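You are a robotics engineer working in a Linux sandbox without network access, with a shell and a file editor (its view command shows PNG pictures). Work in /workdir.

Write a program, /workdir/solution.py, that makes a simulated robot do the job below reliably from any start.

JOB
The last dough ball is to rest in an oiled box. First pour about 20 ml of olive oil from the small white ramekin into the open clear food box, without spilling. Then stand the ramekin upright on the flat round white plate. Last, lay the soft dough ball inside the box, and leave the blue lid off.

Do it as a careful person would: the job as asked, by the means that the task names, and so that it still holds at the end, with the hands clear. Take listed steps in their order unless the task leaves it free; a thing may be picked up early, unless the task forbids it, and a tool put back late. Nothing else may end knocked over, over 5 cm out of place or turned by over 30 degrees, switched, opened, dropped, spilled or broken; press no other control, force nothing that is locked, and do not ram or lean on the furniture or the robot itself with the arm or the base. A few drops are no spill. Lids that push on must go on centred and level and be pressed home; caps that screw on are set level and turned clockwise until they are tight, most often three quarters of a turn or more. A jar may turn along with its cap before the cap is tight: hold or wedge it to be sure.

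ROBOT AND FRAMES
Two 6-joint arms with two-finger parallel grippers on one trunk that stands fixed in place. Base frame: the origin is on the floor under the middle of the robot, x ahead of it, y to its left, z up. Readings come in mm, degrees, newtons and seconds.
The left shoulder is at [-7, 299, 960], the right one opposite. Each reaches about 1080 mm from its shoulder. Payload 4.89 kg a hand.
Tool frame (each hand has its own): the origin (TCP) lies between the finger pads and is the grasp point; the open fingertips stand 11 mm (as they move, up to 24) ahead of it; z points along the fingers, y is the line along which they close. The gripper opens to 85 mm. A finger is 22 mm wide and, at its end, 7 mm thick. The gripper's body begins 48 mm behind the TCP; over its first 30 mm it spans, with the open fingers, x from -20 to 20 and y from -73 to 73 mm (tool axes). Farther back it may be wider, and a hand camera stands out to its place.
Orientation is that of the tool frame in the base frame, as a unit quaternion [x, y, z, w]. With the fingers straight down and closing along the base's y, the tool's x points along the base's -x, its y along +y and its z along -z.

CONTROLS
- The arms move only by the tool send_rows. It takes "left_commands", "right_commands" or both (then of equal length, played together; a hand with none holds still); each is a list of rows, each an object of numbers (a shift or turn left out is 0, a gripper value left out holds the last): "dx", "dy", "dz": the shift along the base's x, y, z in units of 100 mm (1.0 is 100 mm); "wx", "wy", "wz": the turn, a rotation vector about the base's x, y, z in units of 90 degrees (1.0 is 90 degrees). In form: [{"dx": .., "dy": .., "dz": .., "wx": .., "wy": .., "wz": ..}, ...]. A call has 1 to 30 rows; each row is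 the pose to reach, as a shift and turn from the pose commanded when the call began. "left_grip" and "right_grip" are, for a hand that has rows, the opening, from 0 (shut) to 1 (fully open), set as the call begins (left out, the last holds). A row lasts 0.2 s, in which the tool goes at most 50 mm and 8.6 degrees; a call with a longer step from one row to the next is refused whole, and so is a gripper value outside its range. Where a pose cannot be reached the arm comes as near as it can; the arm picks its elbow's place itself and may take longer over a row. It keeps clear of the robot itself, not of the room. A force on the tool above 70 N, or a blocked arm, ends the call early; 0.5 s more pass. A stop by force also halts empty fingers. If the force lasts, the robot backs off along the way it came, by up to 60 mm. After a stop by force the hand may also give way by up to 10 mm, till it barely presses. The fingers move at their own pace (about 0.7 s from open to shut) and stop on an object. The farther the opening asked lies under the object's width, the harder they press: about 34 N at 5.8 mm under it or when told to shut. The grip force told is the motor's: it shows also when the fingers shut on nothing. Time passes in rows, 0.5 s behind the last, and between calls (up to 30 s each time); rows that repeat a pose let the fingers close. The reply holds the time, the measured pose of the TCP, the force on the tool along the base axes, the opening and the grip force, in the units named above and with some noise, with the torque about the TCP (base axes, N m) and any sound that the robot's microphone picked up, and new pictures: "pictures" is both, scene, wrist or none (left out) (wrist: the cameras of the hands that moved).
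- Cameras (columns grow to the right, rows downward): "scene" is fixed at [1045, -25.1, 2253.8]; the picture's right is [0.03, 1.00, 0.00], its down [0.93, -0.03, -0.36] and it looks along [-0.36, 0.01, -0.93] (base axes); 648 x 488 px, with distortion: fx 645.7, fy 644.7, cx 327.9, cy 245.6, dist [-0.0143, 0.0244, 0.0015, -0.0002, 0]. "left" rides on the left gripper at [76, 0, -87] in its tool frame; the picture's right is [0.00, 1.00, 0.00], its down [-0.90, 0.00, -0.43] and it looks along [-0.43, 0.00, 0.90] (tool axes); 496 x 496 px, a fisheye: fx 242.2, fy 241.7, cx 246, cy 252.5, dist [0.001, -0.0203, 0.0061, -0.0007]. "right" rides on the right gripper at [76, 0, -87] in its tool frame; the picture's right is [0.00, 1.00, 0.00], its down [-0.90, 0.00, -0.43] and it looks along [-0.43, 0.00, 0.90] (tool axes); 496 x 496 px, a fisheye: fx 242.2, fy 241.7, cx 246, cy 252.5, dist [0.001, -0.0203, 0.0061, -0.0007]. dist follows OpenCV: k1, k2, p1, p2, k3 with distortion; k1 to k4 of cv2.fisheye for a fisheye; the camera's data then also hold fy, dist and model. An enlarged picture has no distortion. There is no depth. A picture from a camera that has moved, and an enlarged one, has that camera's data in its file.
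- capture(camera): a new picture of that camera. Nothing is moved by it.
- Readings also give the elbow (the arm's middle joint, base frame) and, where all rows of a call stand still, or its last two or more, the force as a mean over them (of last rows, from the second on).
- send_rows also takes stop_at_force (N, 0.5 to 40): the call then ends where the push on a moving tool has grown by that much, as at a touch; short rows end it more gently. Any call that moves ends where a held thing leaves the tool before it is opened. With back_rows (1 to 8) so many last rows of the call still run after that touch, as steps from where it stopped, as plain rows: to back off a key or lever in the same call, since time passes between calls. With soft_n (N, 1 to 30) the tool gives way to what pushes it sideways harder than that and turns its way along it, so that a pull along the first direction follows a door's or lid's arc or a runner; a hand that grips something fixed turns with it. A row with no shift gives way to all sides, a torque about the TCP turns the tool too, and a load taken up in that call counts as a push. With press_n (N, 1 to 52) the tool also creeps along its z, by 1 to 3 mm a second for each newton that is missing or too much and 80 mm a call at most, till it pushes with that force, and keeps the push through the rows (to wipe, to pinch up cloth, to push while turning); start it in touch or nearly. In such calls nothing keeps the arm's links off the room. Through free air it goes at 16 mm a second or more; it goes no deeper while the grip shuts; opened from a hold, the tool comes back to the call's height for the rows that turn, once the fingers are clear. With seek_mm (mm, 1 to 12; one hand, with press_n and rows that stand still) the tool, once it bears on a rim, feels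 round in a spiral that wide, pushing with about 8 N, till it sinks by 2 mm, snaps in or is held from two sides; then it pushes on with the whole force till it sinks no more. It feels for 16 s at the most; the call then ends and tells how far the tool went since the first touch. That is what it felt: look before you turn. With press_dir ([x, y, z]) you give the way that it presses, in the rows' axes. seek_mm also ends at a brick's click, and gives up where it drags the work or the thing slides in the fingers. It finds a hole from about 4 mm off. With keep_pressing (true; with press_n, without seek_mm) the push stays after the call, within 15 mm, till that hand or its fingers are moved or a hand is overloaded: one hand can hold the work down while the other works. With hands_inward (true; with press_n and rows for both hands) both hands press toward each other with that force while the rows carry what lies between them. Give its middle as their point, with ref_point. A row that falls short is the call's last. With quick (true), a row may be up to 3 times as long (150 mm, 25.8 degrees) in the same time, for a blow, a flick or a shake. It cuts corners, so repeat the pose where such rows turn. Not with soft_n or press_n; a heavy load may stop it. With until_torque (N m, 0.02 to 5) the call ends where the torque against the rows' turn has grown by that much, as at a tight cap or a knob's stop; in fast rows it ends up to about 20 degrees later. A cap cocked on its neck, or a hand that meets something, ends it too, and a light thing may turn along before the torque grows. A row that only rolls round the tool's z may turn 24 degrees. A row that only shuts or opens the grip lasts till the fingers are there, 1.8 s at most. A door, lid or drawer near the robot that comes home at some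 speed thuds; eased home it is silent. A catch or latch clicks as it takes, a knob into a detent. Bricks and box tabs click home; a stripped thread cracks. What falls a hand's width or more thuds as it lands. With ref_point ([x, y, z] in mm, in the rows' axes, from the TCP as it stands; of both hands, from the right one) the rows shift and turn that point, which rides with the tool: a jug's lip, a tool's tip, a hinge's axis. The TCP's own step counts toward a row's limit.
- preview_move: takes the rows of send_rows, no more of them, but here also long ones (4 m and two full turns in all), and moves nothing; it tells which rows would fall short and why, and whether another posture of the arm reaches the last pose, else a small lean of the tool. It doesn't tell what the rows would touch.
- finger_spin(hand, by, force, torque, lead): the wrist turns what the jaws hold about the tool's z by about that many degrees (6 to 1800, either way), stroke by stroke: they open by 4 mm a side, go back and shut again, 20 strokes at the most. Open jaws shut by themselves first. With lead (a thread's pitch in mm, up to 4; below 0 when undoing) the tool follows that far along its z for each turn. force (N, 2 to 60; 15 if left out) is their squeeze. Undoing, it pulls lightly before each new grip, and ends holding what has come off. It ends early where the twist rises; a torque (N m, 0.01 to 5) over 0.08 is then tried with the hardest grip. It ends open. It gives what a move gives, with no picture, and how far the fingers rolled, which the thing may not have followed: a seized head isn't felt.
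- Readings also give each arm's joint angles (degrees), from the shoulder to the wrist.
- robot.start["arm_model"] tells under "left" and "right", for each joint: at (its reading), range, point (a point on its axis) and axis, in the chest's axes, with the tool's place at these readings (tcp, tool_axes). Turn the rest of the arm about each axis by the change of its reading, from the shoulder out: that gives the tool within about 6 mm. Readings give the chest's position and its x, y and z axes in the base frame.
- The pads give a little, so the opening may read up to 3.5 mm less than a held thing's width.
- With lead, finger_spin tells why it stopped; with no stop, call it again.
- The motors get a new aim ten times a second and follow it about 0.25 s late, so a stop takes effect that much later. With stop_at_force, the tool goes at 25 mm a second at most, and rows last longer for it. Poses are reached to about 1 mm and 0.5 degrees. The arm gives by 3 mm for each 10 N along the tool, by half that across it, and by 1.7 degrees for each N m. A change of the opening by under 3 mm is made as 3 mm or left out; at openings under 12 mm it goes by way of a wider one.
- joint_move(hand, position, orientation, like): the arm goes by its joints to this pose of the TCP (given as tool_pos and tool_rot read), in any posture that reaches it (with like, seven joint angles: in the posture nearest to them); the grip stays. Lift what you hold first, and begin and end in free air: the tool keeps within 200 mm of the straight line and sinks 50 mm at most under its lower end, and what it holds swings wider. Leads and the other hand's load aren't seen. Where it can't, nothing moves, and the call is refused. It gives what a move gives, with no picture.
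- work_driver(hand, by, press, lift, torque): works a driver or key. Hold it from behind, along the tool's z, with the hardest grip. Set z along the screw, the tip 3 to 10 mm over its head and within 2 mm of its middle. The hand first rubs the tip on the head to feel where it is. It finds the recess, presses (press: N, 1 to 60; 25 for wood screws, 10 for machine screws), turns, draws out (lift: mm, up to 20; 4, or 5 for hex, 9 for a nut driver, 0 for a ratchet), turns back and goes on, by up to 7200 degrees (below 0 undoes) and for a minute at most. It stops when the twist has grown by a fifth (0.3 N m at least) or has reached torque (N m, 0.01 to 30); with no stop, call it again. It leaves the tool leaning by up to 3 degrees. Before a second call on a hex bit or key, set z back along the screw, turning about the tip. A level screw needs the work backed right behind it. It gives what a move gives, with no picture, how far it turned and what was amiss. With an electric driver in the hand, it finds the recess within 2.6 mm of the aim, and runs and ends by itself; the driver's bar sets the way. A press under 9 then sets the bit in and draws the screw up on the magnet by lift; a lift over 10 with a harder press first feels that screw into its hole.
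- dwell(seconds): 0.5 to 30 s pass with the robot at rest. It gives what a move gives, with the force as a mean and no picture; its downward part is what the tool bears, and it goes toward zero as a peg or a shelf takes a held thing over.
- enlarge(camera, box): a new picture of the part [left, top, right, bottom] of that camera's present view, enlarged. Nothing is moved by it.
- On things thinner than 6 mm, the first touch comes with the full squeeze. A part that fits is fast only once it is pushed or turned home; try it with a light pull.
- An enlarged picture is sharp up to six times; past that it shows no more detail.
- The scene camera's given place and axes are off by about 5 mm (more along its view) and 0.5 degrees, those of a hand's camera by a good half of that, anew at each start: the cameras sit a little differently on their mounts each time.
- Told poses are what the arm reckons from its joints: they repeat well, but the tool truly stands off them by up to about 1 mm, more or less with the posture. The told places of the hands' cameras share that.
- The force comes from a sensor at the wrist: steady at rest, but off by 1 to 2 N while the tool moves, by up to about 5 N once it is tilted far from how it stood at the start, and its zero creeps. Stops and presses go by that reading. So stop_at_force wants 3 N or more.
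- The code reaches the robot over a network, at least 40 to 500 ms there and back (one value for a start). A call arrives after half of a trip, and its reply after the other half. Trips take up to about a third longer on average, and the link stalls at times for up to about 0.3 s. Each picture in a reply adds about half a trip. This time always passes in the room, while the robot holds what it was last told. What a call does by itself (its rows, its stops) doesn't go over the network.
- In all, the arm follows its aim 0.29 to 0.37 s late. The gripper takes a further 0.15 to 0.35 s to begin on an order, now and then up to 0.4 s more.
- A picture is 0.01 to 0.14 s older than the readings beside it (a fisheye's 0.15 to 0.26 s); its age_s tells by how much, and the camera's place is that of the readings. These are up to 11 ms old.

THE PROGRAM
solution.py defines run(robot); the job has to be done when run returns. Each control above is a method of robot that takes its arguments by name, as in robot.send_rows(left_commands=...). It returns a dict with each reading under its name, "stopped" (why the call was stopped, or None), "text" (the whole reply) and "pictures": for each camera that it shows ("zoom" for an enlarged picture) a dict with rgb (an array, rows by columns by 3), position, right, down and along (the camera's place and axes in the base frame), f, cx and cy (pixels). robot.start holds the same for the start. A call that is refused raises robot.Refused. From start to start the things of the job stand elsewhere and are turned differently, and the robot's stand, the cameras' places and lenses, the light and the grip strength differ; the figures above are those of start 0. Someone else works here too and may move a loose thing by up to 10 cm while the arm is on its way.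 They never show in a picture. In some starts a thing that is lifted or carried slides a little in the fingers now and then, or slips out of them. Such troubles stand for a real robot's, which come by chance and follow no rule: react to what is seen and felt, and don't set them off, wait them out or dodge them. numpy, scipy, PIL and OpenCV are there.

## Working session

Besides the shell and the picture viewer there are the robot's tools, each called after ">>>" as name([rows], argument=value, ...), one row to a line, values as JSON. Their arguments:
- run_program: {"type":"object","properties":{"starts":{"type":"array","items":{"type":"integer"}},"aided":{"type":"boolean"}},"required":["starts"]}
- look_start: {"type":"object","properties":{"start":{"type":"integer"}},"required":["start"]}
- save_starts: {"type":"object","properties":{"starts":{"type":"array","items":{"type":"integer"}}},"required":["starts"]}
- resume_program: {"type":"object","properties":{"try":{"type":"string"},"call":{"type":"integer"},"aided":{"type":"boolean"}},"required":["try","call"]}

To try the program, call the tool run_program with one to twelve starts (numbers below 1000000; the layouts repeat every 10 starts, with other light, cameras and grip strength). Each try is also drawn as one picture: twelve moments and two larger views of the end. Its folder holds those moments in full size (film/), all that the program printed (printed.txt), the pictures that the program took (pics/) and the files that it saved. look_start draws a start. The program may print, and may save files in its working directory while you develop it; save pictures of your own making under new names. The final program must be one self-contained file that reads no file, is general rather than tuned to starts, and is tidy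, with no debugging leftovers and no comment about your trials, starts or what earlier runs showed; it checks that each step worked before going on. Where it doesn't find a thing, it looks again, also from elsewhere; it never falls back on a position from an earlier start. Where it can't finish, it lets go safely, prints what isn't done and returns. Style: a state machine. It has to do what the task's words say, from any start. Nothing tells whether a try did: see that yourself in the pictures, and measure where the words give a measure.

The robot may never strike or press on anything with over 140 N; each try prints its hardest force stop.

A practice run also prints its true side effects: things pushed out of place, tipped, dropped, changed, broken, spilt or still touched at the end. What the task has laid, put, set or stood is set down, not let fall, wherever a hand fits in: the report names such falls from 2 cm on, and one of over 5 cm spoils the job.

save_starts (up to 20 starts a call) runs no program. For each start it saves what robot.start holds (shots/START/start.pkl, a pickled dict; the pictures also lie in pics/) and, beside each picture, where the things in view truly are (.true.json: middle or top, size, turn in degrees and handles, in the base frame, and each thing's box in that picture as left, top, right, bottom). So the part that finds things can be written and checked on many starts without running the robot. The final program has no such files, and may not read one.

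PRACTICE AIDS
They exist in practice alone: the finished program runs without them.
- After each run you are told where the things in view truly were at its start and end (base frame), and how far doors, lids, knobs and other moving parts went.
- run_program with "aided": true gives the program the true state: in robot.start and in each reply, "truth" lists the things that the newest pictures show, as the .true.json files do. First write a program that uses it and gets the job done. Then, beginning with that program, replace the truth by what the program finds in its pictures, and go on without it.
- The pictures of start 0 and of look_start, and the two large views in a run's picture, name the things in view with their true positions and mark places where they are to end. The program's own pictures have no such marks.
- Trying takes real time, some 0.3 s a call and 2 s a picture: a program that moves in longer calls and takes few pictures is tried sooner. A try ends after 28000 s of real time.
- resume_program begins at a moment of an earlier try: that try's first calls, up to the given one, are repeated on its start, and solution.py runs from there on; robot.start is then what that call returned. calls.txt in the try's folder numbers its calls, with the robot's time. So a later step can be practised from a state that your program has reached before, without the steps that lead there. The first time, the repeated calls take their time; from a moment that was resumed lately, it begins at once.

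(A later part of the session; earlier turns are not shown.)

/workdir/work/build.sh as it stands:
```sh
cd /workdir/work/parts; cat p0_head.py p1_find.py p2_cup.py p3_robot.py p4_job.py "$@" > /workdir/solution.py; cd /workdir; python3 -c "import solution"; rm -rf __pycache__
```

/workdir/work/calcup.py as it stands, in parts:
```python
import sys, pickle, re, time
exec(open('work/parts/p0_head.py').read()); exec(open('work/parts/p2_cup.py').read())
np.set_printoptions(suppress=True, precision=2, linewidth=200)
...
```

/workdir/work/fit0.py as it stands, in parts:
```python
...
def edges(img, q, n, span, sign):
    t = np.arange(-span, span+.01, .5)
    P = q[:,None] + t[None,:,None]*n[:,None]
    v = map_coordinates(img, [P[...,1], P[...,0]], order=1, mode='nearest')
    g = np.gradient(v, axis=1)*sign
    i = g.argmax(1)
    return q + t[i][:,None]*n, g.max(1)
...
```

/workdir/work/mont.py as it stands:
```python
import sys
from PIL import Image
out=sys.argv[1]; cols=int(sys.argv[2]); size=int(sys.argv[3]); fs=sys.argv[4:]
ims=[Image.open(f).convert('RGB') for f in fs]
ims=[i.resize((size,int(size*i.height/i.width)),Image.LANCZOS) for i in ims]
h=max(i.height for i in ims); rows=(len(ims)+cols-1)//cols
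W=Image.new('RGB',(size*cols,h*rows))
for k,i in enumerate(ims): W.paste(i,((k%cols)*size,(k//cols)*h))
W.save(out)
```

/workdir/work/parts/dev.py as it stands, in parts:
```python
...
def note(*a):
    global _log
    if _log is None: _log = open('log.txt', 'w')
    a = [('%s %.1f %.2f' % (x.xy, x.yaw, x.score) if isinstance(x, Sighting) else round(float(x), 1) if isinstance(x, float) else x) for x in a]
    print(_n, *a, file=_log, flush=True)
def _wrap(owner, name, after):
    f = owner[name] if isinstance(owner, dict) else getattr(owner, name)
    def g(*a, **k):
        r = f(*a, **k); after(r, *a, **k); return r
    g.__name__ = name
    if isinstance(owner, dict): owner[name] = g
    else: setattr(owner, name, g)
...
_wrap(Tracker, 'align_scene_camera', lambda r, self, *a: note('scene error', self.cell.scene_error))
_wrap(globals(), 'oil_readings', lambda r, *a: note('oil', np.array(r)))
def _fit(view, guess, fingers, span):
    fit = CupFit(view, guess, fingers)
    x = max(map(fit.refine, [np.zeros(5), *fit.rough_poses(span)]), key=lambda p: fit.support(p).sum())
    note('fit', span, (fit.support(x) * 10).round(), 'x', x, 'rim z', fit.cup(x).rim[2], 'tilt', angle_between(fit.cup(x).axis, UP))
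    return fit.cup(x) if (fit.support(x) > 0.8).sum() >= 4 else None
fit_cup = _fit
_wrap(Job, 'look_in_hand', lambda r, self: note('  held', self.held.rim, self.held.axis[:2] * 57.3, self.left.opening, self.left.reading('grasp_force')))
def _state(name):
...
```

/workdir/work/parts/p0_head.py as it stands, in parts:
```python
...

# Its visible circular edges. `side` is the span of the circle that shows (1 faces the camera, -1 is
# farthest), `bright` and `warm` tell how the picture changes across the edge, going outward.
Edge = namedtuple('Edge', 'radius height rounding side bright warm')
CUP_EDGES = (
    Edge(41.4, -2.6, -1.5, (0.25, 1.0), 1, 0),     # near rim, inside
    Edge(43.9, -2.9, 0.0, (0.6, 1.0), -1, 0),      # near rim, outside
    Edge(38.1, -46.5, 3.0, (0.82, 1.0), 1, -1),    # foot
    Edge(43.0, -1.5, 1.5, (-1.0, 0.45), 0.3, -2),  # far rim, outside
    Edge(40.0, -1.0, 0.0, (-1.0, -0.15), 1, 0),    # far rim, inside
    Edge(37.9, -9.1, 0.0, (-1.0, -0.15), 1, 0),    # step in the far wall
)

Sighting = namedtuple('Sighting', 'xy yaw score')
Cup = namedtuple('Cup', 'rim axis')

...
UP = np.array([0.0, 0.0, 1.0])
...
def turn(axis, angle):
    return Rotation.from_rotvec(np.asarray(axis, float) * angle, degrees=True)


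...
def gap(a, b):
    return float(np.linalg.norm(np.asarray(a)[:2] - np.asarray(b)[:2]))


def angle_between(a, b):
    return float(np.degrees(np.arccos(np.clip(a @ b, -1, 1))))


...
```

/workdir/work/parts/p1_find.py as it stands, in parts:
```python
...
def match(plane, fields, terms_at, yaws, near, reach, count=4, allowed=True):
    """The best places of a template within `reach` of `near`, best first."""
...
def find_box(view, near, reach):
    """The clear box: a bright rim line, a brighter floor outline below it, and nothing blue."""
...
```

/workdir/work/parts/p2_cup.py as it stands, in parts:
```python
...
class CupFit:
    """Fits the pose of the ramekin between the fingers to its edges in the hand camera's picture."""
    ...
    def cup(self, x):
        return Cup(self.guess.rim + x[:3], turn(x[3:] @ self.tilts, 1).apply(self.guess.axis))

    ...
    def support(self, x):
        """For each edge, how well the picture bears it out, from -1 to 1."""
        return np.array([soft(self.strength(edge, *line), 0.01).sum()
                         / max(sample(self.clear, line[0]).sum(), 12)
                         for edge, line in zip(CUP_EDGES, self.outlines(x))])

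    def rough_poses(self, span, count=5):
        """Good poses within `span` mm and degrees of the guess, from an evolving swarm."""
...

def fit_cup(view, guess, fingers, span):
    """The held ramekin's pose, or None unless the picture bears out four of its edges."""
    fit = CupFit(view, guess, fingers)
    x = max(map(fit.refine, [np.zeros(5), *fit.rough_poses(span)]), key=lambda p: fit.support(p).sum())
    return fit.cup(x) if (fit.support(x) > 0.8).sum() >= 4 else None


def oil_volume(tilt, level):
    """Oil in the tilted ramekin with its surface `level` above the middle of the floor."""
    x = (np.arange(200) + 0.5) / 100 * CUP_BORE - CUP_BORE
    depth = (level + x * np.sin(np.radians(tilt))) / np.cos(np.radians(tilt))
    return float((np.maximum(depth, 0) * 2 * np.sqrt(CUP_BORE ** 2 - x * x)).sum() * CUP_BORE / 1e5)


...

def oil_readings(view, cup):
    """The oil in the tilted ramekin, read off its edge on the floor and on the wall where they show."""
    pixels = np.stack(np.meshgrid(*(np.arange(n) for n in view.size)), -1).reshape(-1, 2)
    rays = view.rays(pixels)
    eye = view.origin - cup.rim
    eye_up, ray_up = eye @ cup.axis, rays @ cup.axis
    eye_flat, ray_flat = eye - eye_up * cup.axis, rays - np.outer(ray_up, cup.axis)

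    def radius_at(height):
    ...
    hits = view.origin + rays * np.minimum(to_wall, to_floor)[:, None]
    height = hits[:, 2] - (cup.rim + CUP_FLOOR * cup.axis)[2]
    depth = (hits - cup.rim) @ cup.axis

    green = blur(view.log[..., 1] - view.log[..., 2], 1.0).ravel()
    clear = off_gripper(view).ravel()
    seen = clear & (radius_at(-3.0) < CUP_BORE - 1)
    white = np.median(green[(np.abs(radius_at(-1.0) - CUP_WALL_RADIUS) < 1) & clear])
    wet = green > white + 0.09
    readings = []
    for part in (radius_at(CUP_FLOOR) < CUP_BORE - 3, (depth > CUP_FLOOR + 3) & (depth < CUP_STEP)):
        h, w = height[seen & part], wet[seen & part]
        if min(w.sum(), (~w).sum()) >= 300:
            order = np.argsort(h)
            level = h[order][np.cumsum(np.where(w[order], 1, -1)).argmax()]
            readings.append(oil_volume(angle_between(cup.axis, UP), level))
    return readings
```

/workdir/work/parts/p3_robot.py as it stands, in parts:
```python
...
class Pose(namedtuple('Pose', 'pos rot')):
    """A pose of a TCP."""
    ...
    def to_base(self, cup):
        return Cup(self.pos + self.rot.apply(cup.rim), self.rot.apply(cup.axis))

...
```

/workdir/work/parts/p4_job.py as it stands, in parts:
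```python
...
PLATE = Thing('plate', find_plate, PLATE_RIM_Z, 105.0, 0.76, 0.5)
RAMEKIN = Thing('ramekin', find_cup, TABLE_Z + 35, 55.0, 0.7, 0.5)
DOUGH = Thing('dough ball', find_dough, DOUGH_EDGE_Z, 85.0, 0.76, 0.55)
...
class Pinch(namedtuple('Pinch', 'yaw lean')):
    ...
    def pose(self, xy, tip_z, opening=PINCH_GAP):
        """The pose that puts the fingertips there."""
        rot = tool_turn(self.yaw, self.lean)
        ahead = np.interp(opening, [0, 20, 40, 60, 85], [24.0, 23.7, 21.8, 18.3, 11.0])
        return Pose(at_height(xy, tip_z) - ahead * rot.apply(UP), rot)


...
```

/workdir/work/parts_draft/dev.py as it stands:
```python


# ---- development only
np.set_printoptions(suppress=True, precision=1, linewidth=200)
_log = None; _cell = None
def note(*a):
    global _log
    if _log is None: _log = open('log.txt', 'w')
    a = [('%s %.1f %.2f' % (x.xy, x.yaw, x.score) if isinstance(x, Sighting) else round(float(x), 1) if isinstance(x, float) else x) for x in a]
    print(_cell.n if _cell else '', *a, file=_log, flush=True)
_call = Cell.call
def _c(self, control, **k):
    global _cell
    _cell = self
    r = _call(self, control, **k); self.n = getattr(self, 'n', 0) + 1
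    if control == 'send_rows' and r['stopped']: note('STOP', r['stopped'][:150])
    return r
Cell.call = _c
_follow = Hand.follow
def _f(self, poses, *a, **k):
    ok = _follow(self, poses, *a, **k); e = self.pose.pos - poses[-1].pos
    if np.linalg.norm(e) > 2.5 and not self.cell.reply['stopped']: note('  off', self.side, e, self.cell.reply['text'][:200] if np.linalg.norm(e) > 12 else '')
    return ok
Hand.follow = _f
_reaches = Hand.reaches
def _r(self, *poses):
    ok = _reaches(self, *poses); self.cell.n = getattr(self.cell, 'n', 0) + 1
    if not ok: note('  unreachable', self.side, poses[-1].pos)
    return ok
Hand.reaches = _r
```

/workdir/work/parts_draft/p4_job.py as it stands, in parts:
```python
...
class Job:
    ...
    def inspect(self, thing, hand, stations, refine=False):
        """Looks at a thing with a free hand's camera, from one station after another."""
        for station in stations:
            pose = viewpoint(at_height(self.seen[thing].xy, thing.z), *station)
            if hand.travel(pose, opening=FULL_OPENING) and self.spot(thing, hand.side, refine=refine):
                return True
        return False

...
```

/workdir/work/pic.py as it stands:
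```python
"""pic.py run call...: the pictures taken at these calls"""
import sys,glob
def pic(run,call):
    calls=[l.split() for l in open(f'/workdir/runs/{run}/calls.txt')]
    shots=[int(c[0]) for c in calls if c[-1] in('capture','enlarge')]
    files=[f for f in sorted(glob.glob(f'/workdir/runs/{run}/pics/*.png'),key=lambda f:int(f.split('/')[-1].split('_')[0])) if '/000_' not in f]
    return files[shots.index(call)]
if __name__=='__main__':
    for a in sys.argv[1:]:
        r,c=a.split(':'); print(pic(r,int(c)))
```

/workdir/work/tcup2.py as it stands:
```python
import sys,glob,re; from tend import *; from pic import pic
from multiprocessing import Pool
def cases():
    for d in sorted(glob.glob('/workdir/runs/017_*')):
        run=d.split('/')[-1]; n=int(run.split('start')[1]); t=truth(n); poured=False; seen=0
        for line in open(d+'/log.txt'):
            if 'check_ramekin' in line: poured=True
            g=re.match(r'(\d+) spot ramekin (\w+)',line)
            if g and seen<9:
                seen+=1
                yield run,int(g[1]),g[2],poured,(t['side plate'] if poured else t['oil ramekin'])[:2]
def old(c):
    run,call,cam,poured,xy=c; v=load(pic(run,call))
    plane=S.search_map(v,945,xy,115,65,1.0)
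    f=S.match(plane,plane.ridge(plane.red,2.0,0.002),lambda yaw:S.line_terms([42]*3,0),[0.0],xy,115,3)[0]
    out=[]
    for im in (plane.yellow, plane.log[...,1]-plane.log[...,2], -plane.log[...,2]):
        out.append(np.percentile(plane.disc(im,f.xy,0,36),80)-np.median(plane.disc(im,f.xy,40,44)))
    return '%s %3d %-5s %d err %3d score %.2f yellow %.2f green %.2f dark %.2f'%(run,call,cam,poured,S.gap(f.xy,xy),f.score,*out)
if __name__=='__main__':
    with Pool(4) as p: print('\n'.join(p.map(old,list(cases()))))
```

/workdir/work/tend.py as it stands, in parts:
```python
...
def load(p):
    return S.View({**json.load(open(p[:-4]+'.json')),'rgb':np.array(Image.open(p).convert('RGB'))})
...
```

```bash
cd /workdir/work; python3 - <<'E'
p='parts/p0_head.py'; s=open(p).read()
i=s.index("# Its visible circular edges."); j=s.index("Sighting = namedtuple")
s=s[:i]+'''# Its visible circular edges. `side` is the span of the circle that shows (1 faces the camera, -1 is
# farthest), `bright` and `warm` tell how the picture changes across the edge, going outward.
# The first four show against the ramekin itself, whatever lies behind it.
Edge = namedtuple('Edge', 'radius height rounding side bright warm')
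CUP_EDGES = (
    Edge(41.4, -2.6, -1.5, (0.25, 1.0), 1, 0),     # near rim, inside
    Edge(43.9, -2.9, 0.0, (0.6, 1.0), -1, 0),      # near rim, outside
    Edge(40.0, -1.0, 0.0, (-1.0, -0.15), 1, 0),    # far rim, inside
    Edge(37.9, -9.1, 0.0, (-1.0, -0.15), 1, 0),    # step in the far wall
    Edge(43.0, -1.5, 1.5, (-1.0, 0.45), 0.3, -2),  # far rim, outside
    Edge(38.1, -46.5, 3.0, (0.82, 1.0), 1, -1),    # foot
)

'''+s[j:]
open(p,'w').write(s)
p='parts/p4_job.py'; s=open(p).read()
s=s.replace("TABLE_Z + 35, 55.0, 0.7, 0.5)","TABLE_Z + 35, 55.0, 0.66, 0.45)")
open(p,'w').write(s)
E
sh build.sh dev.py; cat > tfit.py <<'E'
from tcup2 import *
from scipy.spatial.transform import Rotation as R
def fits(pat):
    for d in sorted(glob.glob('/workdir/runs/'+pat)):
        run=d.split('/')[-1]
        for line in open(d+'/log.txt'):
            g=re.match(r'(\d+)\s+held \[(.*?)\] \[(.*?)\]',line)
            if g:
                a=np.array(g[3].split(),float)/57.3
                yield run,int(g[1]),S.Cup(np.array(g[2].split(),float),np.r_[a,-np.sqrt(1-a@a)])
def pose_of(run,v):
    j=json.load(open(f'/workdir/runs/{run}/pics/000_left.json'))
    rot0=S.FINGERS_DOWN; ax=rot0.inv().apply(np.array([j[k] for k in('right','down','along')]))
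    rot=R.align_vectors(v.axes,ax)[0]
    return S.Pose(v.origin-rot.apply(S.CAMERA_ON_TOOL),rot)
def one(a):
    i,(run,call,held)=a; v=load(pic(run,call)); pose=pose_of(run,v); g=pose.to_base(held)
    f=S.CupFit(v,g,pose.pos); x=max(map(f.refine,[np.zeros(5),*f.rough_poses(6)]),key=lambda p:f.support(p).sum()); true=f.cup(x)
    out=[('true',0,0,f.support(x))]
    rng=np.random.default_rng(i)
    for size,span in ((8,9),(14,9),(14,13),(14,18)):
        d=rng.uniform(-size,size,5)*[1,0.4,1,1,1]
        g=S.Cup(true.rim+pose.rot.apply(d[:3]),(pose.rot*S.turn([d[3],d[4],0],1)*pose.rot.inv()).apply(true.axis))
        f=S.CupFit(v,g,pose.pos); x=max(map(f.refine,[np.zeros(5),*f.rough_poses(span)]),key=lambda p:f.support(p).sum()); c=f.cup(x)
        out.append(((size,span),np.linalg.norm(c.rim-true.rim),S.angle_between(c.axis,true.axis),f.support(x)))
    return out
if __name__=='__main__':
    with Pool(4) as p: r=sum(p.map(one,list(enumerate(fits(sys.argv[1])))),[])
    np.set_printoptions(precision=2)
    print('true min',np.sort([s[:4].min() for k,e,a,s in r if k=='true'])[:6])
    for key in ((8,9),(14,9),(14,13),(14,18)):
        q=[(e,a,s) for k,e,a,s in r if k==key]; bad=[(e,a,s) for e,a,s in q if e>2.5 or a>2.5]
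        print(key,len(q),'wrong',len(bad))
        for e,a,s in sorted(bad,key=lambda b:-b[2][:4].min())[:5]: print('    %.1f mm %.1f deg'%(e,a),s)
E
time python3 tfit.py '017_*'
```

```text
true min [0.32 0.81 0.82 0.85 0.88 0.89]
(8, 9) 42 wrong 1
    9.7 mm 3.8 deg [0.99 0.94 0.31 0.94 0.06 1.02]
(14, 9) 42 wrong 6
    4.4 mm 1.7 deg [0.9  0.73 0.94 0.91 0.85 0.01]
    13.0 mm 8.0 deg [0.99 0.93 0.82 0.45 0.32 0.74]
    4.9 mm 9.5 deg [ 1.    0.91  0.49  0.32 -0.04  0.23]
    29.1 mm 8.0 deg [0.83 0.91 0.28 0.89 0.06 0.99]
    5.1 mm 7.8 deg [0.96 0.95 0.66 0.13 0.02 0.04]
(14, 13) 42 wrong 5
    4.5 mm 2.0 deg [0.98 0.91 0.99 0.95 0.75 0.  ]
    4.7 mm 2.3 deg [0.91 0.94 0.9  0.93 0.   0.15]
    16.7 mm 3.0 deg [0.93 0.92 0.78 0.4  0.03 0.83]
    12.4 mm 3.5 deg [ 0.99  0.97  0.96  0.27 -0.13  0.96]
    23.8 mm 4.3 deg [0.97 0.81 0.51 0.22 0.13 0.62]
(14, 18) 42 wrong 4
    2.9 mm 1.2 deg [0.96 0.95 1.   0.97 0.88 0.  ]
    13.4 mm 2.3 deg [0.89 0.83 0.96 0.49 0.11 0.89]
    14.0 mm 11.2 deg [0.91 0.74 0.34 0.83 0.05 0.87]
    8.9 mm 4.0 deg [0.95 0.88 0.3  0.93 0.07 1.13]
real	2m9.739s
user	4m13.338s
sys	0m2.425s
```

```bash
cd /workdir/work; python3 - <<'E'
p='parts/p2_cup.py'; s=open(p).read()
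i=s.index('def fit_cup'); j=s.index('def oil_volume')
s=s[:i].rstrip()+'''

    def best(self, span):
        return max(map(self.refine, [np.zeros(5), *self.rough_poses(span)]),
                   key=lambda x: self.support(x) @ [1, 1, 1, 1, 0.3, 0.3])


def fit_cup(view, guess, fingers, span):
    """The held ramekin's pose, or None unless the picture bears out its first four edges."""
    fit = CupFit(view, guess, fingers)
    x = fit.best(span)
    return fit.cup(x) if fit.support(x)[:4].min() > 0.68 else None


'''+s[j:]
open(p,'w').write(s)
p='parts/dev.py'; s=open(p).read()
i=s.index('def _fit'); j=s.index('_wrap(Job, \'look_in_hand')
s=s[:i]+'''_wrap(CupFit, 'best', lambda x, fit, span: note('fit', span, (fit.support(x) * 10).round(), 'x', x, 'rim z', fit.cup(x).rim[2], 'tilt', angle_between(fit.cup(x).axis, UP)))
'''+s[j:]
s=s.replace("lambda r, *a: note('oil', np.array(r)))","lambda r, view, cup: note('oil', np.array(r), 'cup', np.round(cup.rim, 2).tolist(), np.round(cup.axis, 5).tolist()))")
open(p,'w').write(s)
s=open('tfit.py').read()
s=s.replace("x=max(map(f.refine,[np.zeros(5),*f.rough_poses(6)]),key=lambda p:f.support(p).sum())","x=f.best(6)").replace("x=max(map(f.refine,[np.zeros(5),*f.rough_poses(span)]),key=lambda p:f.support(p).sum())","x=f.best(span)")
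s=s.replace("    out=[('true'","    if f.support(x)[:4].min()<0.8: print(run,call,f.support(x).round(2),x.round(1))\n    out=[('true'")
open('tfit.py','w').write(s)
E
sh build.sh dev.py; nproc; time python3 tfit.py '017_*'
```

```text
2
true min [0.81 0.82 0.85 0.88 0.89 0.89]
(8, 9) 42 wrong 1
    16.3 mm 9.5 deg [0.98 0.94 0.31 0.95 0.08 0.99]
(14, 9) 42 wrong 6
    4.4 mm 1.7 deg [0.9  0.73 0.94 0.91 0.85 0.01]
    13.0 mm 8.0 deg [0.99 0.93 0.82 0.45 0.32 0.74]
    4.9 mm 9.5 deg [ 1.    0.91  0.49  0.32 -0.04  0.23]
    29.1 mm 8.0 deg [0.83 0.91 0.28 0.89 0.06 0.99]
    21.8 mm 6.1 deg [0.15 0.34 0.32 0.93 0.13 0.99]
(14, 13) 42 wrong 5
    4.5 mm 2.0 deg [0.98 0.91 0.99 0.95 0.75 0.  ]
    4.9 mm 2.5 deg [0.9  0.93 0.9  0.93 0.01 0.16]
    16.7 mm 3.0 deg [0.93 0.92 0.78 0.4  0.03 0.83]
    12.4 mm 3.5 deg [ 0.99  0.97  0.96  0.27 -0.13  0.96]
    23.8 mm 4.3 deg [0.97 0.81 0.51 0.22 0.13 0.62]
(14, 18) 42 wrong 4
    2.9 mm 1.2 deg [0.96 0.95 1.   0.97 0.88 0.  ]
    13.6 mm 2.3 deg [0.95 0.83 0.96 0.46 0.09 0.87]
    14.4 mm 11.1 deg [0.89 0.74 0.36 0.82 0.04 0.9 ]
    15.9 mm 9.6 deg [0.94 0.88 0.29 0.94 0.08 1.04]
real	2m4.625s
user	4m2.633s
sys	0m2.086s
```

>>> run_program(starts=[40,42,44,46,47,48,49,50,51,52])

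```text
start 40: the program ran to its end; ended at 194 s after 133 calls; force stops 0; side effects: none; picture: runs/018_start40/film.png
truly, at the start (base frame, mm): oil ramekin middle [679.0, 12.0, 923.0], turned 70.0 degrees; food box middle [607.0, -184.0, 934.0], turned -2.0 degrees; side plate middle [650.0, 230.0, 910.0], turned -90.0 degrees; dough ball middle [885.0, -229.0, 917.0]; lid middle [650.0, -450.0, 918.0], turned -90.0 degrees
truly, at the end (base frame, mm): oil ramekin middle [650.0, 230.0, 929.0], turned 71.0 degrees; food box middle [607.0, -184.0, 934.0], turned -2.0 degrees; side plate middle [650.0, 230.0, 910.0], turned -90.0 degrees; dough ball middle [608.0, -185.0, 922.0]; lid middle [650.0, -450.0, 918.0], turned -90.0 degrees
truly, parts that move: kitchen scale tare button slides from 0 (shut) to 2 (open) mm: -0 at the start, -0 to -0 on the way, -0 at the end
Oil poured: 19.1 of 34.8 ml.
All done.

start 42: the program ran to its end; ended at 226 s after 146 calls; force stops 0; side effects: none; picture: runs/018_start42/film.png
truly, at the start (base frame, mm): oil ramekin middle [666.0, 70.0, 923.0], turned -66.0 degrees; food box middle [653.0, -129.0, 934.0], turned -33.0 degrees; side plate middle [645.0, 308.0, 910.0], turned -90.0 degrees; dough ball middle [935.0, -229.0, 917.0]
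truly, at the end (base frame, mm): oil ramekin middle [645.0, 307.0, 929.0], turned -67.0 degrees; food box middle [654.0, -129.0, 934.0], turned -33.0 degrees; side plate middle [645.0, 308.0, 910.0], turned -90.0 degrees; dough ball middle [655.0, -131.0, 921.0]
truly, parts that move: kitchen scale tare button slides from 0 (shut) to 2 (open) mm: -0 at the start, -0 to -0 on the way, -0 at the end
Oil poured: 20.0 of 34.3 ml.
All done.

start 44: the program ran to its end; ended at 213 s after 133 calls; force stops 0; side effects: none; picture: runs/018_start44/film.png
truly, at the start (base frame, mm): oil ramekin middle [682.0, 78.0, 923.0], turned 179.0 degrees; food box middle [591.0, -130.0, 934.0], turned -54.0 degrees; side plate middle [580.0, 417.0, 910.0], turned 174.0 degrees; dough ball middle [885.0, -179.0, 917.0]; basil sprig middle [812.0, 413.0, 997.0], turned -111.0 degrees; basil sprig middle [770.0, 476.0, 989.0], turned -85.0 degrees
truly, at the end (base frame, mm): oil ramekin middle [582.0, 422.0, 929.0], turned 175.0 degrees; food box middle [591.0, -130.0, 934.0], turned -54.0 degrees; side plate middle [580.0, 417.0, 910.0], turned 174.0 degrees; dough ball middle [590.0, -132.0, 923.0]; lid middle [650.0, -400.0, 918.0], turned -90.0 degrees
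truly, parts that move: kitchen scale tare button slides from 0 (shut) to 2 (open) mm: -0 at the start, -0 to -0 on the way, -0 at the end
Oil poured: 19.8 of 35.2 ml.
All done.

start 46: the program ran to its end; ended at 246 s after 145 calls; force stops 0; side effects: none; picture: runs/018_start46/film.png
truly, at the start (base frame, mm): oil ramekin middle [642.0, -6.0, 923.0], turned 94.0 degrees; food box middle [639.0, -205.0, 934.0], turned 79.0 degrees; side plate middle [607.0, 240.0, 910.0], turned 89.0 degrees; dough ball middle [885.0, -229.0, 917.0]; lid middle [650.0, -450.0, 918.0], turned -90.0 degrees
truly, at the end (base frame, mm): oil ramekin middle [605.0, 242.0, 929.0], turned 95.0 degrees; food box middle [639.0, -205.0, 934.0], turned 79.0 degrees; side plate middle [607.0, 240.0, 910.0], turned 89.0 degrees; dough ball middle [640.0, -203.0, 921.0]; lid middle [650.0, -450.0, 918.0], turned -90.0 degrees
truly, parts that move: kitchen scale tare button slides from 0 (shut) to 2 (open) mm: -0 at the start, -0 to -0 on the way, -0 at the end
Oil poured: 22.1 of 34.0 ml.
All done.

start 47: the program ran to its end; ended at 203 s after 133 calls; force stops 0; side effects: none; picture: runs/018_start47/film.png
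truly, at the start (base frame, mm): oil ramekin middle [615.0, -43.0, 923.0], turned 78.0 degrees; food box middle [547.0, -254.0, 934.0], turned 10.0 degrees; side plate middle [527.0, 199.0, 910.0], turned 96.0 degrees; dough ball middle [835.0, -279.0, 917.0]; lid middle [600.0, -500.0, 918.0], turned -90.0 degrees
truly, at the end (base frame, mm): oil ramekin middle [529.0, 199.0, 929.0], turned 70.0 degrees; food box middle [547.0, -254.0, 934.0], turned 10.0 degrees; side plate middle [527.0, 199.0, 910.0], turned 96.0 degrees; dough ball middle [549.0, -254.0, 921.0]; lid middle [600.0, -500.0, 918.0], turned -90.0 degrees; basil sprig middle [720.0, 376.0, 989.0], turned -85.0 degrees; basil sprig middle [753.0, 404.0, 999.0], turned -103.0 degrees; basil sprig middle [762.0, 313.0, 997.0], turned -111.0 degrees
Oil poured: 19.4 of 34.2 ml.
All done.

start 48: the program ran to its end; ended at 192 s after 133 calls; force stops 0; side effects: none; picture: runs/018_start48/film.png
truly, at the start (base frame, mm): oil ramekin middle [547.0, 222.0, 923.0], turned -145.0 degrees; food box middle [527.0, -105.0, 934.0], turned -96.0 degrees; side plate middle [524.0, 447.0, 910.0], turned 93.0 degrees; dough ball middle [835.0, -179.0, 917.0]; basil sprig middle [762.0, 413.0, 997.0], turned -111.0 degrees; basil sprig middle [720.0, 476.0, 989.0], turned -85.0 degrees; basil sprig middle [753.0, 504.0, 999.0], turned -103.0 degrees; basil sprig middle [827.0, 443.0, 986.0], turned -92.0 degrees; serving spoon middle [881.0, 299.0, 955.0], turned -87.0 degrees
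truly, at the end (base frame, mm): oil ramekin middle [524.0, 449.0, 929.0], turned -135.0 degrees; food box middle [527.0, -105.0, 934.0], turned -96.0 degrees; side plate middle [524.0, 447.0, 910.0], turned 93.0 degrees; dough ball middle [529.0, -103.0, 922.0]; lid middle [600.0, -400.0, 918.0], turned -90.0 degrees; basil sprig middle [720.0, 476.0, 989.0], turned -85.0 degrees; basil sprig middle [762.0, 413.0, 997.0], turned -111.0 degrees; basil sprig middle [753.0, 504.0, 999.0], turned -103.0 degrees
truly, parts that move: kitchen scale tare button slides from 0 (shut) to 2 (open) mm: -0 at the start, -0 to -0 on the way, -0 at the end
Oil poured: 20.1 of 33.3 ml.
All done.

start 49: the program ran to its end; ended at 200 s after 144 calls; force stops 0; side effects: none; picture: runs/018_start49/film.png
truly, at the start (base frame, mm): oil ramekin middle [676.0, -26.0, 923.0], turned 159.0 degrees; food box middle [609.0, -253.0, 934.0], turned 49.0 degrees; side plate middle [650.0, 180.0, 910.0], turned -90.0 degrees; dough ball middle [885.0, -279.0, 917.0]
truly, at the end (base frame, mm): oil ramekin middle [649.0, 177.0, 929.0], turned 152.0 degrees; food box middle [609.0, -253.0, 934.0], turned 49.0 degrees; side plate middle [650.0, 180.0, 910.0], turned -90.0 degrees; dough ball middle [611.0, -254.0, 921.0]; lid middle [650.0, -500.0, 918.0], turned -90.0 degrees
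Oil poured: 21.5 of 34.1 ml.
All done.

start 50: the program ran to its end; ended at 217 s after 133 calls; force stops 0; side effects: none; picture: runs/018_start50/film.png
truly, at the start (base frame, mm): oil ramekin middle [679.0, 12.0, 923.0], turned 70.0 degrees; food box middle [607.0, -184.0, 934.0], turned -2.0 degrees; side plate middle [650.0, 230.0, 910.0], turned -90.0 degrees; dough ball middle [885.0, -229.0, 917.0]
truly, at the end (base frame, mm): oil ramekin middle [649.0, 232.0, 929.0], turned 75.0 degrees; food box middle [607.0, -184.0, 934.0], turned -2.0 degrees; side plate middle [650.0, 230.0, 910.0], turned -90.0 degrees; dough ball middle [609.0, -186.0, 923.0]; lid middle [650.0, -450.0, 918.0], turned -90.0 degrees
truly, parts that move: kitchen scale tare button slides from 0 (shut) to 2 (open) mm: -0 at the start, -0 to -0 on the way, -0 at the end
Oil poured: 18.7 of 35.2 ml.
All done.

start 51: the program ran to its end; ended at 206 s after 141 calls; force stops 0; side effects: none; picture: runs/018_start51/film.png
truly, at the start (base frame, mm): oil ramekin middle [590.0, 100.0, 923.0], turned -90.0 degrees; food box middle [535.0, -72.0, 934.0], turned 76.0 degrees; side plate middle [563.0, 269.0, 910.0], turned -83.0 degrees; dough ball middle [835.0, -179.0, 917.0]
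truly, at the end (base frame, mm): oil ramekin middle [563.0, 269.0, 929.0], turned -88.0 degrees; food box middle [535.0, -72.0, 934.0], turned 76.0 degrees; side plate middle [563.0, 269.0, 910.0], turned -83.0 degrees; dough ball middle [535.0, -71.0, 923.0]; lid middle [600.0, -400.0, 918.0], turned -90.0 degrees; basil sprig middle [720.0, 476.0, 989.0], turned -85.0 degrees; basil sprig middle [762.0, 413.0, 997.0], turned -111.0 degrees; basil sprig middle [753.0, 504.0, 999.0], turned -103.0 degrees
truly, parts that move: kitchen scale tare button slides from 0 (shut) to 2 (open) mm: -0 at the start, -0 to -0 on the way, -0 at the end
Oil poured: 20.7 of 33.3 ml.
All done.

start 52: the program ran to its end; ended at 196 s after 134 calls; force stops 0; side effects: none; picture: runs/018_start52/film.png
truly, at the start (base frame, mm): oil ramekin middle [666.0, 70.0, 923.0], turned -66.0 degrees; food box middle [653.0, -129.0, 934.0], turned -33.0 degrees; side plate middle [645.0, 308.0, 910.0], turned -90.0 degrees; dough ball middle [935.0, -229.0, 917.0]
truly, at the end (base frame, mm): oil ramekin middle [644.0, 310.0, 929.0], turned -67.0 degrees; food box middle [653.0, -129.0, 934.0], turned -33.0 degrees; side plate middle [645.0, 308.0, 910.0], turned -90.0 degrees; dough ball middle [653.0, -130.0, 921.0]
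Oil poured: 19.1 of 33.0 ml.
All done.
```

```bash
cd /workdir/runs; grep -c MOVED 018_*/log.txt | tr '\n' ' '; echo; for d in 018_*; do echo $d $(grep " oil " $d/log.txt | cut -d']' -f1 | cut -d' ' -f3- | tr '\n' ' ') "| None:" $(grep -c None $d/log.txt) $(grep None $d/log.txt | cut -d' ' -f1,3-5| tr '\n' ';'); done; for d in 018_*; do echo $d $(grep " held " $d/log.txt | sed 's/.*held//' | tr -d '[]' | awk '{printf "%s,%s/%s,%s  ", $1,$3,$4,$5}'); done; grep -h "fit" 018_*/log.txt | grep -v "fit 9.0" 
```

```text
018_start40/log.txt:0 018_start42/log.txt:0 018_start44/log.txt:0 018_start46/log.txt:0 018_start47/log.txt:0 018_start48/log.txt:0 018_start49/log.txt:0 018_start50/log.txt:0 018_start51/log.txt:0 018_start52/log.txt:0 
018_start40 [35.9 33.7 [15.2 16.1 | None: 0
018_start42 [35. 33.6 [15.9 16.2 [14. 14.7 | None: 0
018_start44 [35.5 34.9 [14.9 16. | None: 0
018_start46 [33.3 34.6 [14.6 17. [11. 12.8 | None: 0
018_start47 [35.5 32.9 [14.4 15.3 | None: 0
018_start48 [34.1 32.5 [13.1 13.3 | None: 0
018_start49 [33.2 35. [12.5 12.7 | None: 6 6 food box scene;7 food box scene;8 food box scene;53 food box right;82 plate scene None;123 food box left;
018_start50 [35. 35.4 [16.1 17. | None: 0
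018_start51 [33.7 32.9 [12.2 13. | None: 3 6 food box scene;7 food box scene;8 food box scene;
018_start52 [32.7 33.3 [13.6 14.2 | None: 0
018_start40 2.3,1.4/-0.4,4.2 2.2,1.3/-0.4,4.3 1.6,2.5/0.1,3.8 1.6,1.3/-0.3,4.3 2.3,1.4/-0.5,4.3 2.,1.1/-0.5,4.1 2.,1.2/-0.6,4. 1.6,1.1/-0.2,4.5
018_start42 -0.5,-1.6/0.2,4.4 -1.1,-0.2/0.9,3.8 -1.4,-0.1/0.7,3.9 -0.4,-1.7/0.3,4.5 -0.5,-1.4/0.,4.5 -0.2,-1.4/0.2,4.5 -0.3,-1./1.2,4.1 -0.1,-1.5/1.3,4.4 -0.6,-0.5/1.3,4.2 -0.5,-1./1.5,4.5
018_start44 4.3,-5.1/-0.2,3.5 3.,-3.2/0.4,2.8 3.4,-3.4/0.4,2.9 4.4,-4.5/0.2,3.6 4.5,-4.4/0.,3.4 4.1,-4.2/0.,3.3 4.3,-4./0.,3.2 3.4,-4.6/0.2,3.6
018_start46 1.7,0.9/-0.,3.9 1.1,2.5/0.7,3.1 1.4,2.3/0.5,3.2 1.9,1.4/0.,3.7 1.4,1.3/-0.1,3.6 1.8,1.3/-0.,3.6 1.6,1.2/-0.1,3.4 2.,1.3/-0.,3.4 2.,1.1/-0.2,3.3 2.2,1./0.,3.8
018_start47 0.1,-0.5/0.,4.2 0.4,-0.6/-0.1,4.3 0.,0.3/0.2,4. 0.4,-0.1/0.1,4.4 0.5,-0./-0.2,4.1 0.2,0./-0.,4. 0.3,0.1/-0.2,4.1 -0.,-0.1/0.2,4.4
018_start48 2.6,-5.4/-0.4,3.9 2.3,-4.4/-0.2,3.7 2.7,-5./-0.2,4.2 3.1,-5.8/-0.6,4.3 3.3,-5.7/-0.7,4.2 3.3,-5.8/-0.7,4.2 2.6,-5.3/-1.,4.3 3.5,6.6/-0.7,4.9
018_start49 -0.,-3.7/-1.2,4.7 -1.,-1.9/-0.5,3.8 -0.3,-1.4/0.6,4.2 -0.8,-0.2/1.2,3.9 -1.1,0./0.9,3.6 -1.,-0.1/0.9,3.4 -0.8,0.1/0.9,3.6 -1.8,0.9/-0.5,4.2
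018_start50 4.3,-0.3/-0.5,4. 4.5,-0.9/-0.7,4.3 3.6,1.2/0.1,3.6 4.1,0.2/-0.3,4.2 4.5,0.5/-0.6,4. 4.3,0.6/-0.5,4.2 4.4,0.6/-0.6,4. 4.3,0.2/-0.4,4.4
018_start51 -1.5,-1.2/0.1,3.8 -1.1,-0.9/0.3,3.6 -1.3,-1.3/0.2,3.9 -0.7,-2.8/-0.2,4.5 -0.6,-2./-0.3,4.6 -1.,-1.9/-0.4,4.6 -0.8,-1.7/-0.4,5. -1.1,-0.6/-0.8,5.1
018_start52 1.1,-5.7/0.5,3.4 0.9,-5./0.4,3.3 0.9,-5.2/0.3,3.6 1.8,-6.8/-0.,4.3 1.6,-6.9/-0.2,3.9 1.9,-7.2/-0.1,4.1 1.9,-7.2/-0.1,4.1 2.2,-7.1/0.1,4.5
```

```bash
cd /workdir/work; cat > toil.py <<'E'
import sys,glob,re; from tend import *; from pic import pic
import inspect
src=inspect.getsource(S) 
i=src.index('def oil_readings'); j=src.index('# ----',i)
def variant(th):
    ns=dict(vars(S)); exec(src[i:j].replace('white + 0.09','white + %f'%th),ns); return ns['oil_readings']
V={t:variant(t) for t in (0.05,0.07,0.09,0.12,0.16)}
for d in sorted(glob.glob('/workdir/runs/'+sys.argv[1])):
    run=d.split('/')[-1]
    for line in open(d+'/log.txt'):
        g=re.match(r'(\d+) oil .* cup (\[.*?\]) (\[.*?\])',line)
        if g:
            v=load(pic(run,int(g[1]))); cup=S.Cup(np.array(eval(g[2])),np.array(eval(g[3])))
            print(run,g[1],*[np.round(f(v,cup),1) for f in V.values()])
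E
python3 toil.py '018_*'
```

```text
018_start40 49 [36.8 35.1] [36.3 34.7] [35.9 33.7] [35.  32.4] [34.  29.5]
018_start40 62 [15.5 17. ] [15.3 16.5] [15.3 16.1] [15.  15.2] [14.8 14. ]
018_start42 49 [35.7 35. ] [35.3 34.3] [35.1 33.7] [34.5 32.2] [33.6 29.9]
018_start42 62 [16.2 17.3] [16.1 16.7] [15.9 16.2] [15.7 14.8] [15.4 13.3]
018_start42 74 [14.2 15.7] [14.1 15.4] [14.  14.7] [13.8 14.1] [13.5 12.1]
018_start44 49 [36.5 36.5] [35.8 35.7] [35.5 35.1] [34.5 34.1] [32.5 32.5]
018_start44 62 [15.3 17.9] [15.1 16.8] [14.9 16. ] [14.7 14.9] [14.2 13.4]
018_start46 49 [33.8 36.1] [33.6 35.4] [33.3 34.7] [33.  33.2] [32.6 30.6]
018_start46 62 [14.9 18.3] [14.7 17.4] [14.6 17. ] [14.5 16. ] [14.2 14.2]
018_start46 74 [11.2 13.8] [11.1 13.7] [11.  12.8] [10.8 11.8] [10.6 10.2]
018_start47 49 [36.  34.8] [35.7 33.9] [35.4 32.7] [34.9 31.4] [33.2 28.6]
018_start47 62 [14.6 15.8] [14.5 15.4] [14.4 15.3] [14.2 14.3] [13.9 13.2]
018_start48 49 [34.7 34.2] [34.5 33.3] [34.1 32.4] [33.3 31.1] [32.6 28.9]
018_start48 62 [13.4 14.4] [13.3 13.5] [13.1 13.3] [12.9 12.2] [12.5 10.6]
018_start49 58 [33.6 37.4] [33.4 35.9] [33.2 35. ] [32.8 33.5] [32.2 31.3]
018_start49 71 [12.9 14. ] [12.7 13.6] [12.5 12.8] [12.3 11.8] [12.1 10.9]
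018_start50 49 [35.6 36.9] [35.  35.9] [35.  35.5] [34.8 33.7] [34.1 32. ]
018_start50 62 [16.5 17.9] [16.3 17.5] [16.1 17. ] [15.9 16.3] [15.6 14.8]
018_start51 57 [34.3 34.4] [34.  33.7] [33.7 32.9] [33.2 31.7] [32.4 29.7]
018_start51 70 [12.4 14. ] [12.3 13.2] [12.2 13. ] [12.  11.4] [11.7 10.3]
018_start52 49 [33.2 35.8] [33.  34.2] [32.7 33.3] [32.3 32.7] [31.7 30.4]
018_start52 62 [13.8 15. ] [13.7 15. ] [13.6 14.2] [13.2 13.3] [12.9 12.1]
```

```bash
cd /workdir; head -12 runs/018_start49/log.txt; head -12 runs/018_start51/log.txt; sed -n '/stand_ramekin/,/check_ramekin/p' runs/018_start48/log.txt | cut -c1-150; python3 work/mont.py work/m0.png 4 400 $(python3 work/pic.py 018_start49:5 018_start49:6 018_start51:5 018_start51:6 018_start49:53 018_start49:82 018_start49:123 018_start48:69)
```

```text
0 == survey
0 == let_go
6 spot food box scene None
7 spot food box scene None
8 spot food box scene None
12 spot food box left [ 609.1 -253.6] 48.3 0.87
16 spot dough ball scene [ 885.8 -268.7] 0.2 0.95
18 spot plate scene [654.8 191.8] 0.7 1.00
20 spot ramekin scene [680.4 -15.2] 0.4 1.07
23 spot plate left [653.7 176.1] -1.0 0.99
26 spot food box right [ 612.3 -251. ] 48.6 0.95
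26 scene error [-1.   6.5]
0 == survey
0 == let_go
6 spot food box scene None
7 spot food box scene None
8 spot food box scene None
12 spot food box left [533.5 -75.4] 76.5 0.83
16 spot dough ball scene [ 829.9 -182.7] -0.1 0.95
18 spot plate scene [562.7 266.6] 0.5 1.00
20 spot ramekin scene [588.9  99.1] 0.8 1.01
23 spot plate left [563.2 266.8] -0.1 0.99
26 spot food box right [535.  -73.3] 76.0 0.94
26 scene error [-1.  -1.2]
64 == stand_ramekin
65 spot plate scene [524.8 445.8] 0.1 0.99
69 fit 9.0 [ 9.  9. 10. 10.  2.  9.] x [ -0.9  -0.  -11.9  -0.6   0.2] rim z 1017.9 tilt 1.1
69   held [ 3.5 40.3  6.6] [-0.7  4.9] 5.0 29.0
70 spot plate scene [525.7 445.6] 0.6 0.76
73 spot plate scene [525.9 446.2] 0.7 0.74
74 STOP stopped in row 11 (left hand): the force on the tool changed by as much as was asked; the commanded pose now l
74 touch left True [553.2 418.2 967.5]
77 == check_ramekin
```

View /workdir/work/m0.png

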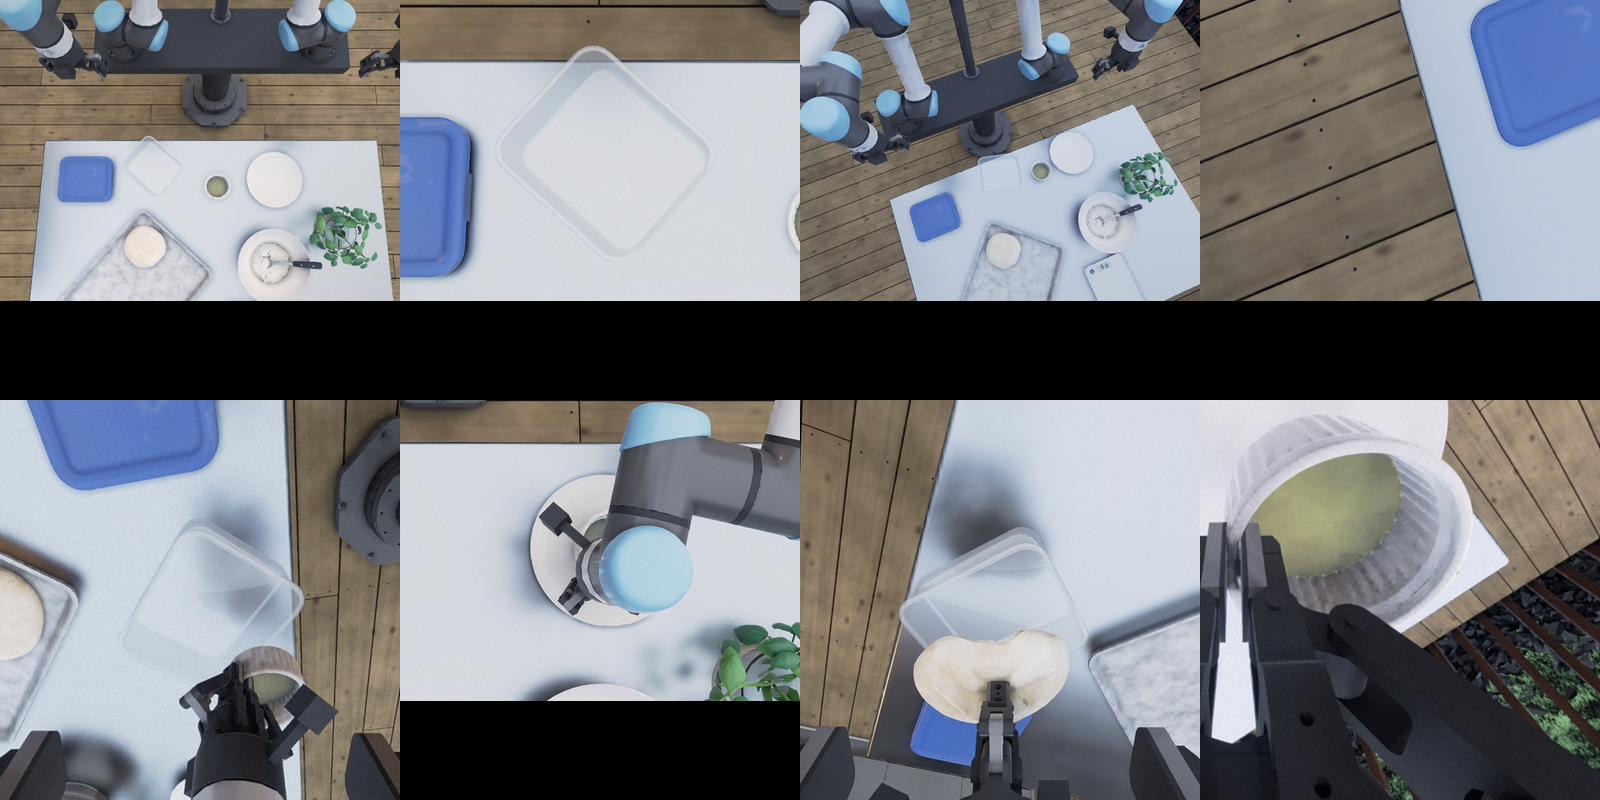

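```bash
cd /workdir/work; cat > tbox4.py <<'E'
import sys,glob,re,pickle; from tend import *; from pic import pic
from multiprocessing import Pool
def tbox(n):
    d=json.load(open(glob.glob(f'/workdir/shots/{n%10}/**/*scene.true.json',recursive=True)[0]))
    t=[t for t in d['things'] if t['name']=='food box'][0]; return np.array(t['centre'][:2]),t['yaw']
def cases(pats):
    for pat in pats:
      for d in sorted(glob.glob('/workdir/runs/'+pat)):
        run=d.split('/')[-1]; n=int(run.split('start')[1]); state=''; k=0
        for line in open(d+'/log.txt'):
            g=re.match(r'\d+ == (\w+)',line)
            if g and g[1]!='let_go': state=g[1]; k=0
            g=re.match(r'(\d+) spot food box (\w+)',line)
            if g:
                k+=1
                try: yield pic(run,int(g[1])),n,'%s%d %s'%(state,k,g[2])
                except ValueError: pass
def one(c):
    f,n,kind=c; v=load(f); xy,yaw=tbox(n)
    fs=list(S.find_box(v,xy,115.0))
    ok=lambda s: S.gap(s.xy,xy)<22 and abs((s.yaw-yaw+90)%180-90)<6
    tr=max([s.score for s in fs if ok(s)] or [0]); fa=max([s.score for s in fs if not ok(s) and S.gap(s.xy,xy)>=0] or [0])
    return kind,n,round(tr,2),round(fa,2)
def scene(n):
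    v=load(glob.glob(f'/workdir/shots/{n}/**/*scene.png',recursive=True)[0]); xy,yaw=tbox(n)
    fs=list(S.find_box(v,np.array(S.TABLE_MIDDLE),np.inf))
    ok=lambda s: S.gap(s.xy,xy)<25 and abs((s.yaw-yaw+90)%180-90)<6
    return 'whole',n,round(max([s.score for s in fs if ok(s)] or [0]),2),round(max([s.score for s in fs if not ok(s)] or [0]),2)
if __name__=='__main__':
    with Pool(2) as p: r=p.map(one,list(cases(sys.argv[1:])))
    for k in sorted({x[0] for x in r}):
        print(k.ljust(24),' '.join('%d:%.2f/%.2f'%x[1:] for x in sorted(r,key=lambda x:x[2]) if x[0]==k)[:170])
E
time python3 tbox4.py '017_start4[0-35]' '018_*'; python3 - <<'E'
import sys; sys.path.insert(0,'/workdir/work')
from tbox4 import *
for run in ('018_start49','018_start51'):
    v=load(pic(run,5)); print(tbox(int(run[-2:])),[(s.xy.round(),round(s.yaw),round(s.score,2)) for s in S.find_box(v,np.array(S.TABLE_MIDDLE),np.inf)])
E
```

```text
carry_to_box1 right      49:0.69/0.50 52:0.69/0.39 42:0.76/0.39 46:0.76/0.50 42:0.77/0.41 51:0.78/0.43 44:0.79/0.44 47:0.79/0.43 50:0.79/0.49 43:0.80/0.49 40:0.81/0.49 40:0.81/0.49 45:0.82/0.49 4
carry_to_box2 right      40:0.00/0.56 40:0.00/0.57 42:0.46/0.47 42:0.47/0.45 52:0.56/0.44 44:0.58/0.43 47:0.58/0.48 48:0.58/0.44 49:0.59/0.48 41:0.60/0.46 43:0.60/0.44 50:0.60/0.51 46:0.63/0.51 5
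carry_to_box3 scene      49:0.42/0.46
check_dough1 right       46:0.86/0.46 52:0.89/0.51 43:0.91/0.45 49:0.91/0.44 51:0.91/0.47 47:0.92/0.50 41:0.93/0.43 48:0.93/0.46 50:0.93/0.51 40:0.94/0.53 44:0.94/0.47 45:0.95/0.50 42:0.95/0.53
lay_dough1 left          43:0.85/0.45 44:0.85/0.42 51:0.86/0.45 40:0.87/0.53 49:0.87/0.43 48:0.88/0.51 52:0.88/0.44 42:0.89/0.44 50:0.89/0.54 41:0.90/0.45 45:0.90/0.49 46:0.93/0.47 47:0.95/0.49
lay_dough2 left          42:0.00/0.46 52:0.00/0.48 49:0.46/0.41 40:0.53/0.41 48:0.54/0.45 43:0.56/0.45 44:0.58/0.40 51:0.59/0.42 46:0.60/0.46 50:0.60/0.44 45:0.61/0.45 41:0.64/0.42 47:0.70/0.37
lay_dough3 scene         49:0.42/0.38
pour1 right              46:0.00/0.57 48:0.00/0.55 52:0.49/0.42 41:0.56/0.44 44:0.56/0.48 42:0.57/0.40 51:0.57/0.44 43:0.58/0.38 42:0.58/0.42 46:0.58/0.45 47:0.59/0.46 45:0.61/0.46 49:0.62/0.45 4
survey1 scene            51:0.00/0.00 49:0.63/0.55 52:0.66/0.38 40:0.72/0.38 40:0.72/0.39 40:0.73/0.39 45:0.74/0.43 46:0.75/0.43 44:0.80/0.47 50:0.80/0.52 42:0.83/0.42 42:0.83/0.38 42:0.83/0.42 4
survey2 right            52:0.88/0.46 46:0.91/0.53 43:0.92/0.49 47:0.94/0.45 48:0.94/0.52 50:0.94/0.53 40:0.95/0.51 41:0.95/0.50 40:0.95/0.52 44:0.95/0.48 45:0.96/0.44 42:0.97/0.48 42:0.97/0.48
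survey2 scene            49:0.00/0.16 51:0.60/0.36
survey3 right            52:0.72/0.40 42:0.78/0.43 42:0.78/0.44 46:0.78/0.52 44:0.79/0.45 47:0.81/0.49 40:0.83/0.53 40:0.83/0.53 50:0.83/0.55 43:0.84/0.43 45:0.84/0.46 48:0.84/0.45 41:0.85/0.45
survey3 scene            49:0.00/0.06 51:0.00/0.00
survey4 left             51:0.83/0.60 49:0.87/0.37
survey5 right            51:0.94/0.50 49:0.95/0.43
survey6 right            49:0.70/0.46 51:0.82/0.44
take_dough1 right        52:0.89/0.45 46:0.91/0.52 43:0.92/0.57 49:0.94/0.44 51:0.94/0.50 41:0.95/0.49 40:0.95/0.51 44:0.95/0.44 47:0.95/0.53 48:0.95/0.57 50:0.95/0.49 45:0.96/0.42 42:0.96/0.48
take_dough2 left         52:0.81/0.50 43:0.82/0.50 49:0.82/0.46 51:0.84/0.42 42:0.86/0.45 40:0.88/0.57 44:0.88/0.42 48:0.89/0.53 41:0.90/0.46 45:0.90/0.49 50:0.90/0.50 46:0.94/0.52 47:0.96/0.48
(array([ 609., -253.]), 49.0) [(array([ 609., -245.]), 49, 0.67), (array([ 869., -273.]), 141, 0.54), (array([ 958., -128.]), 136, 0.49), (array([ 499., -496.]), 91, 0.46)]
(array([535., -72.]), 76.0) [(array([ 627., -579.]), 90, 0.58), (array([533., -74.]), 76, 0.57), (array([1095.,  161.]), -1, 0.56), (array([926., -65.]), 138, 0.55)]
real	0m18.739s
user	0m34.243s
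sys	0m1.668s
```

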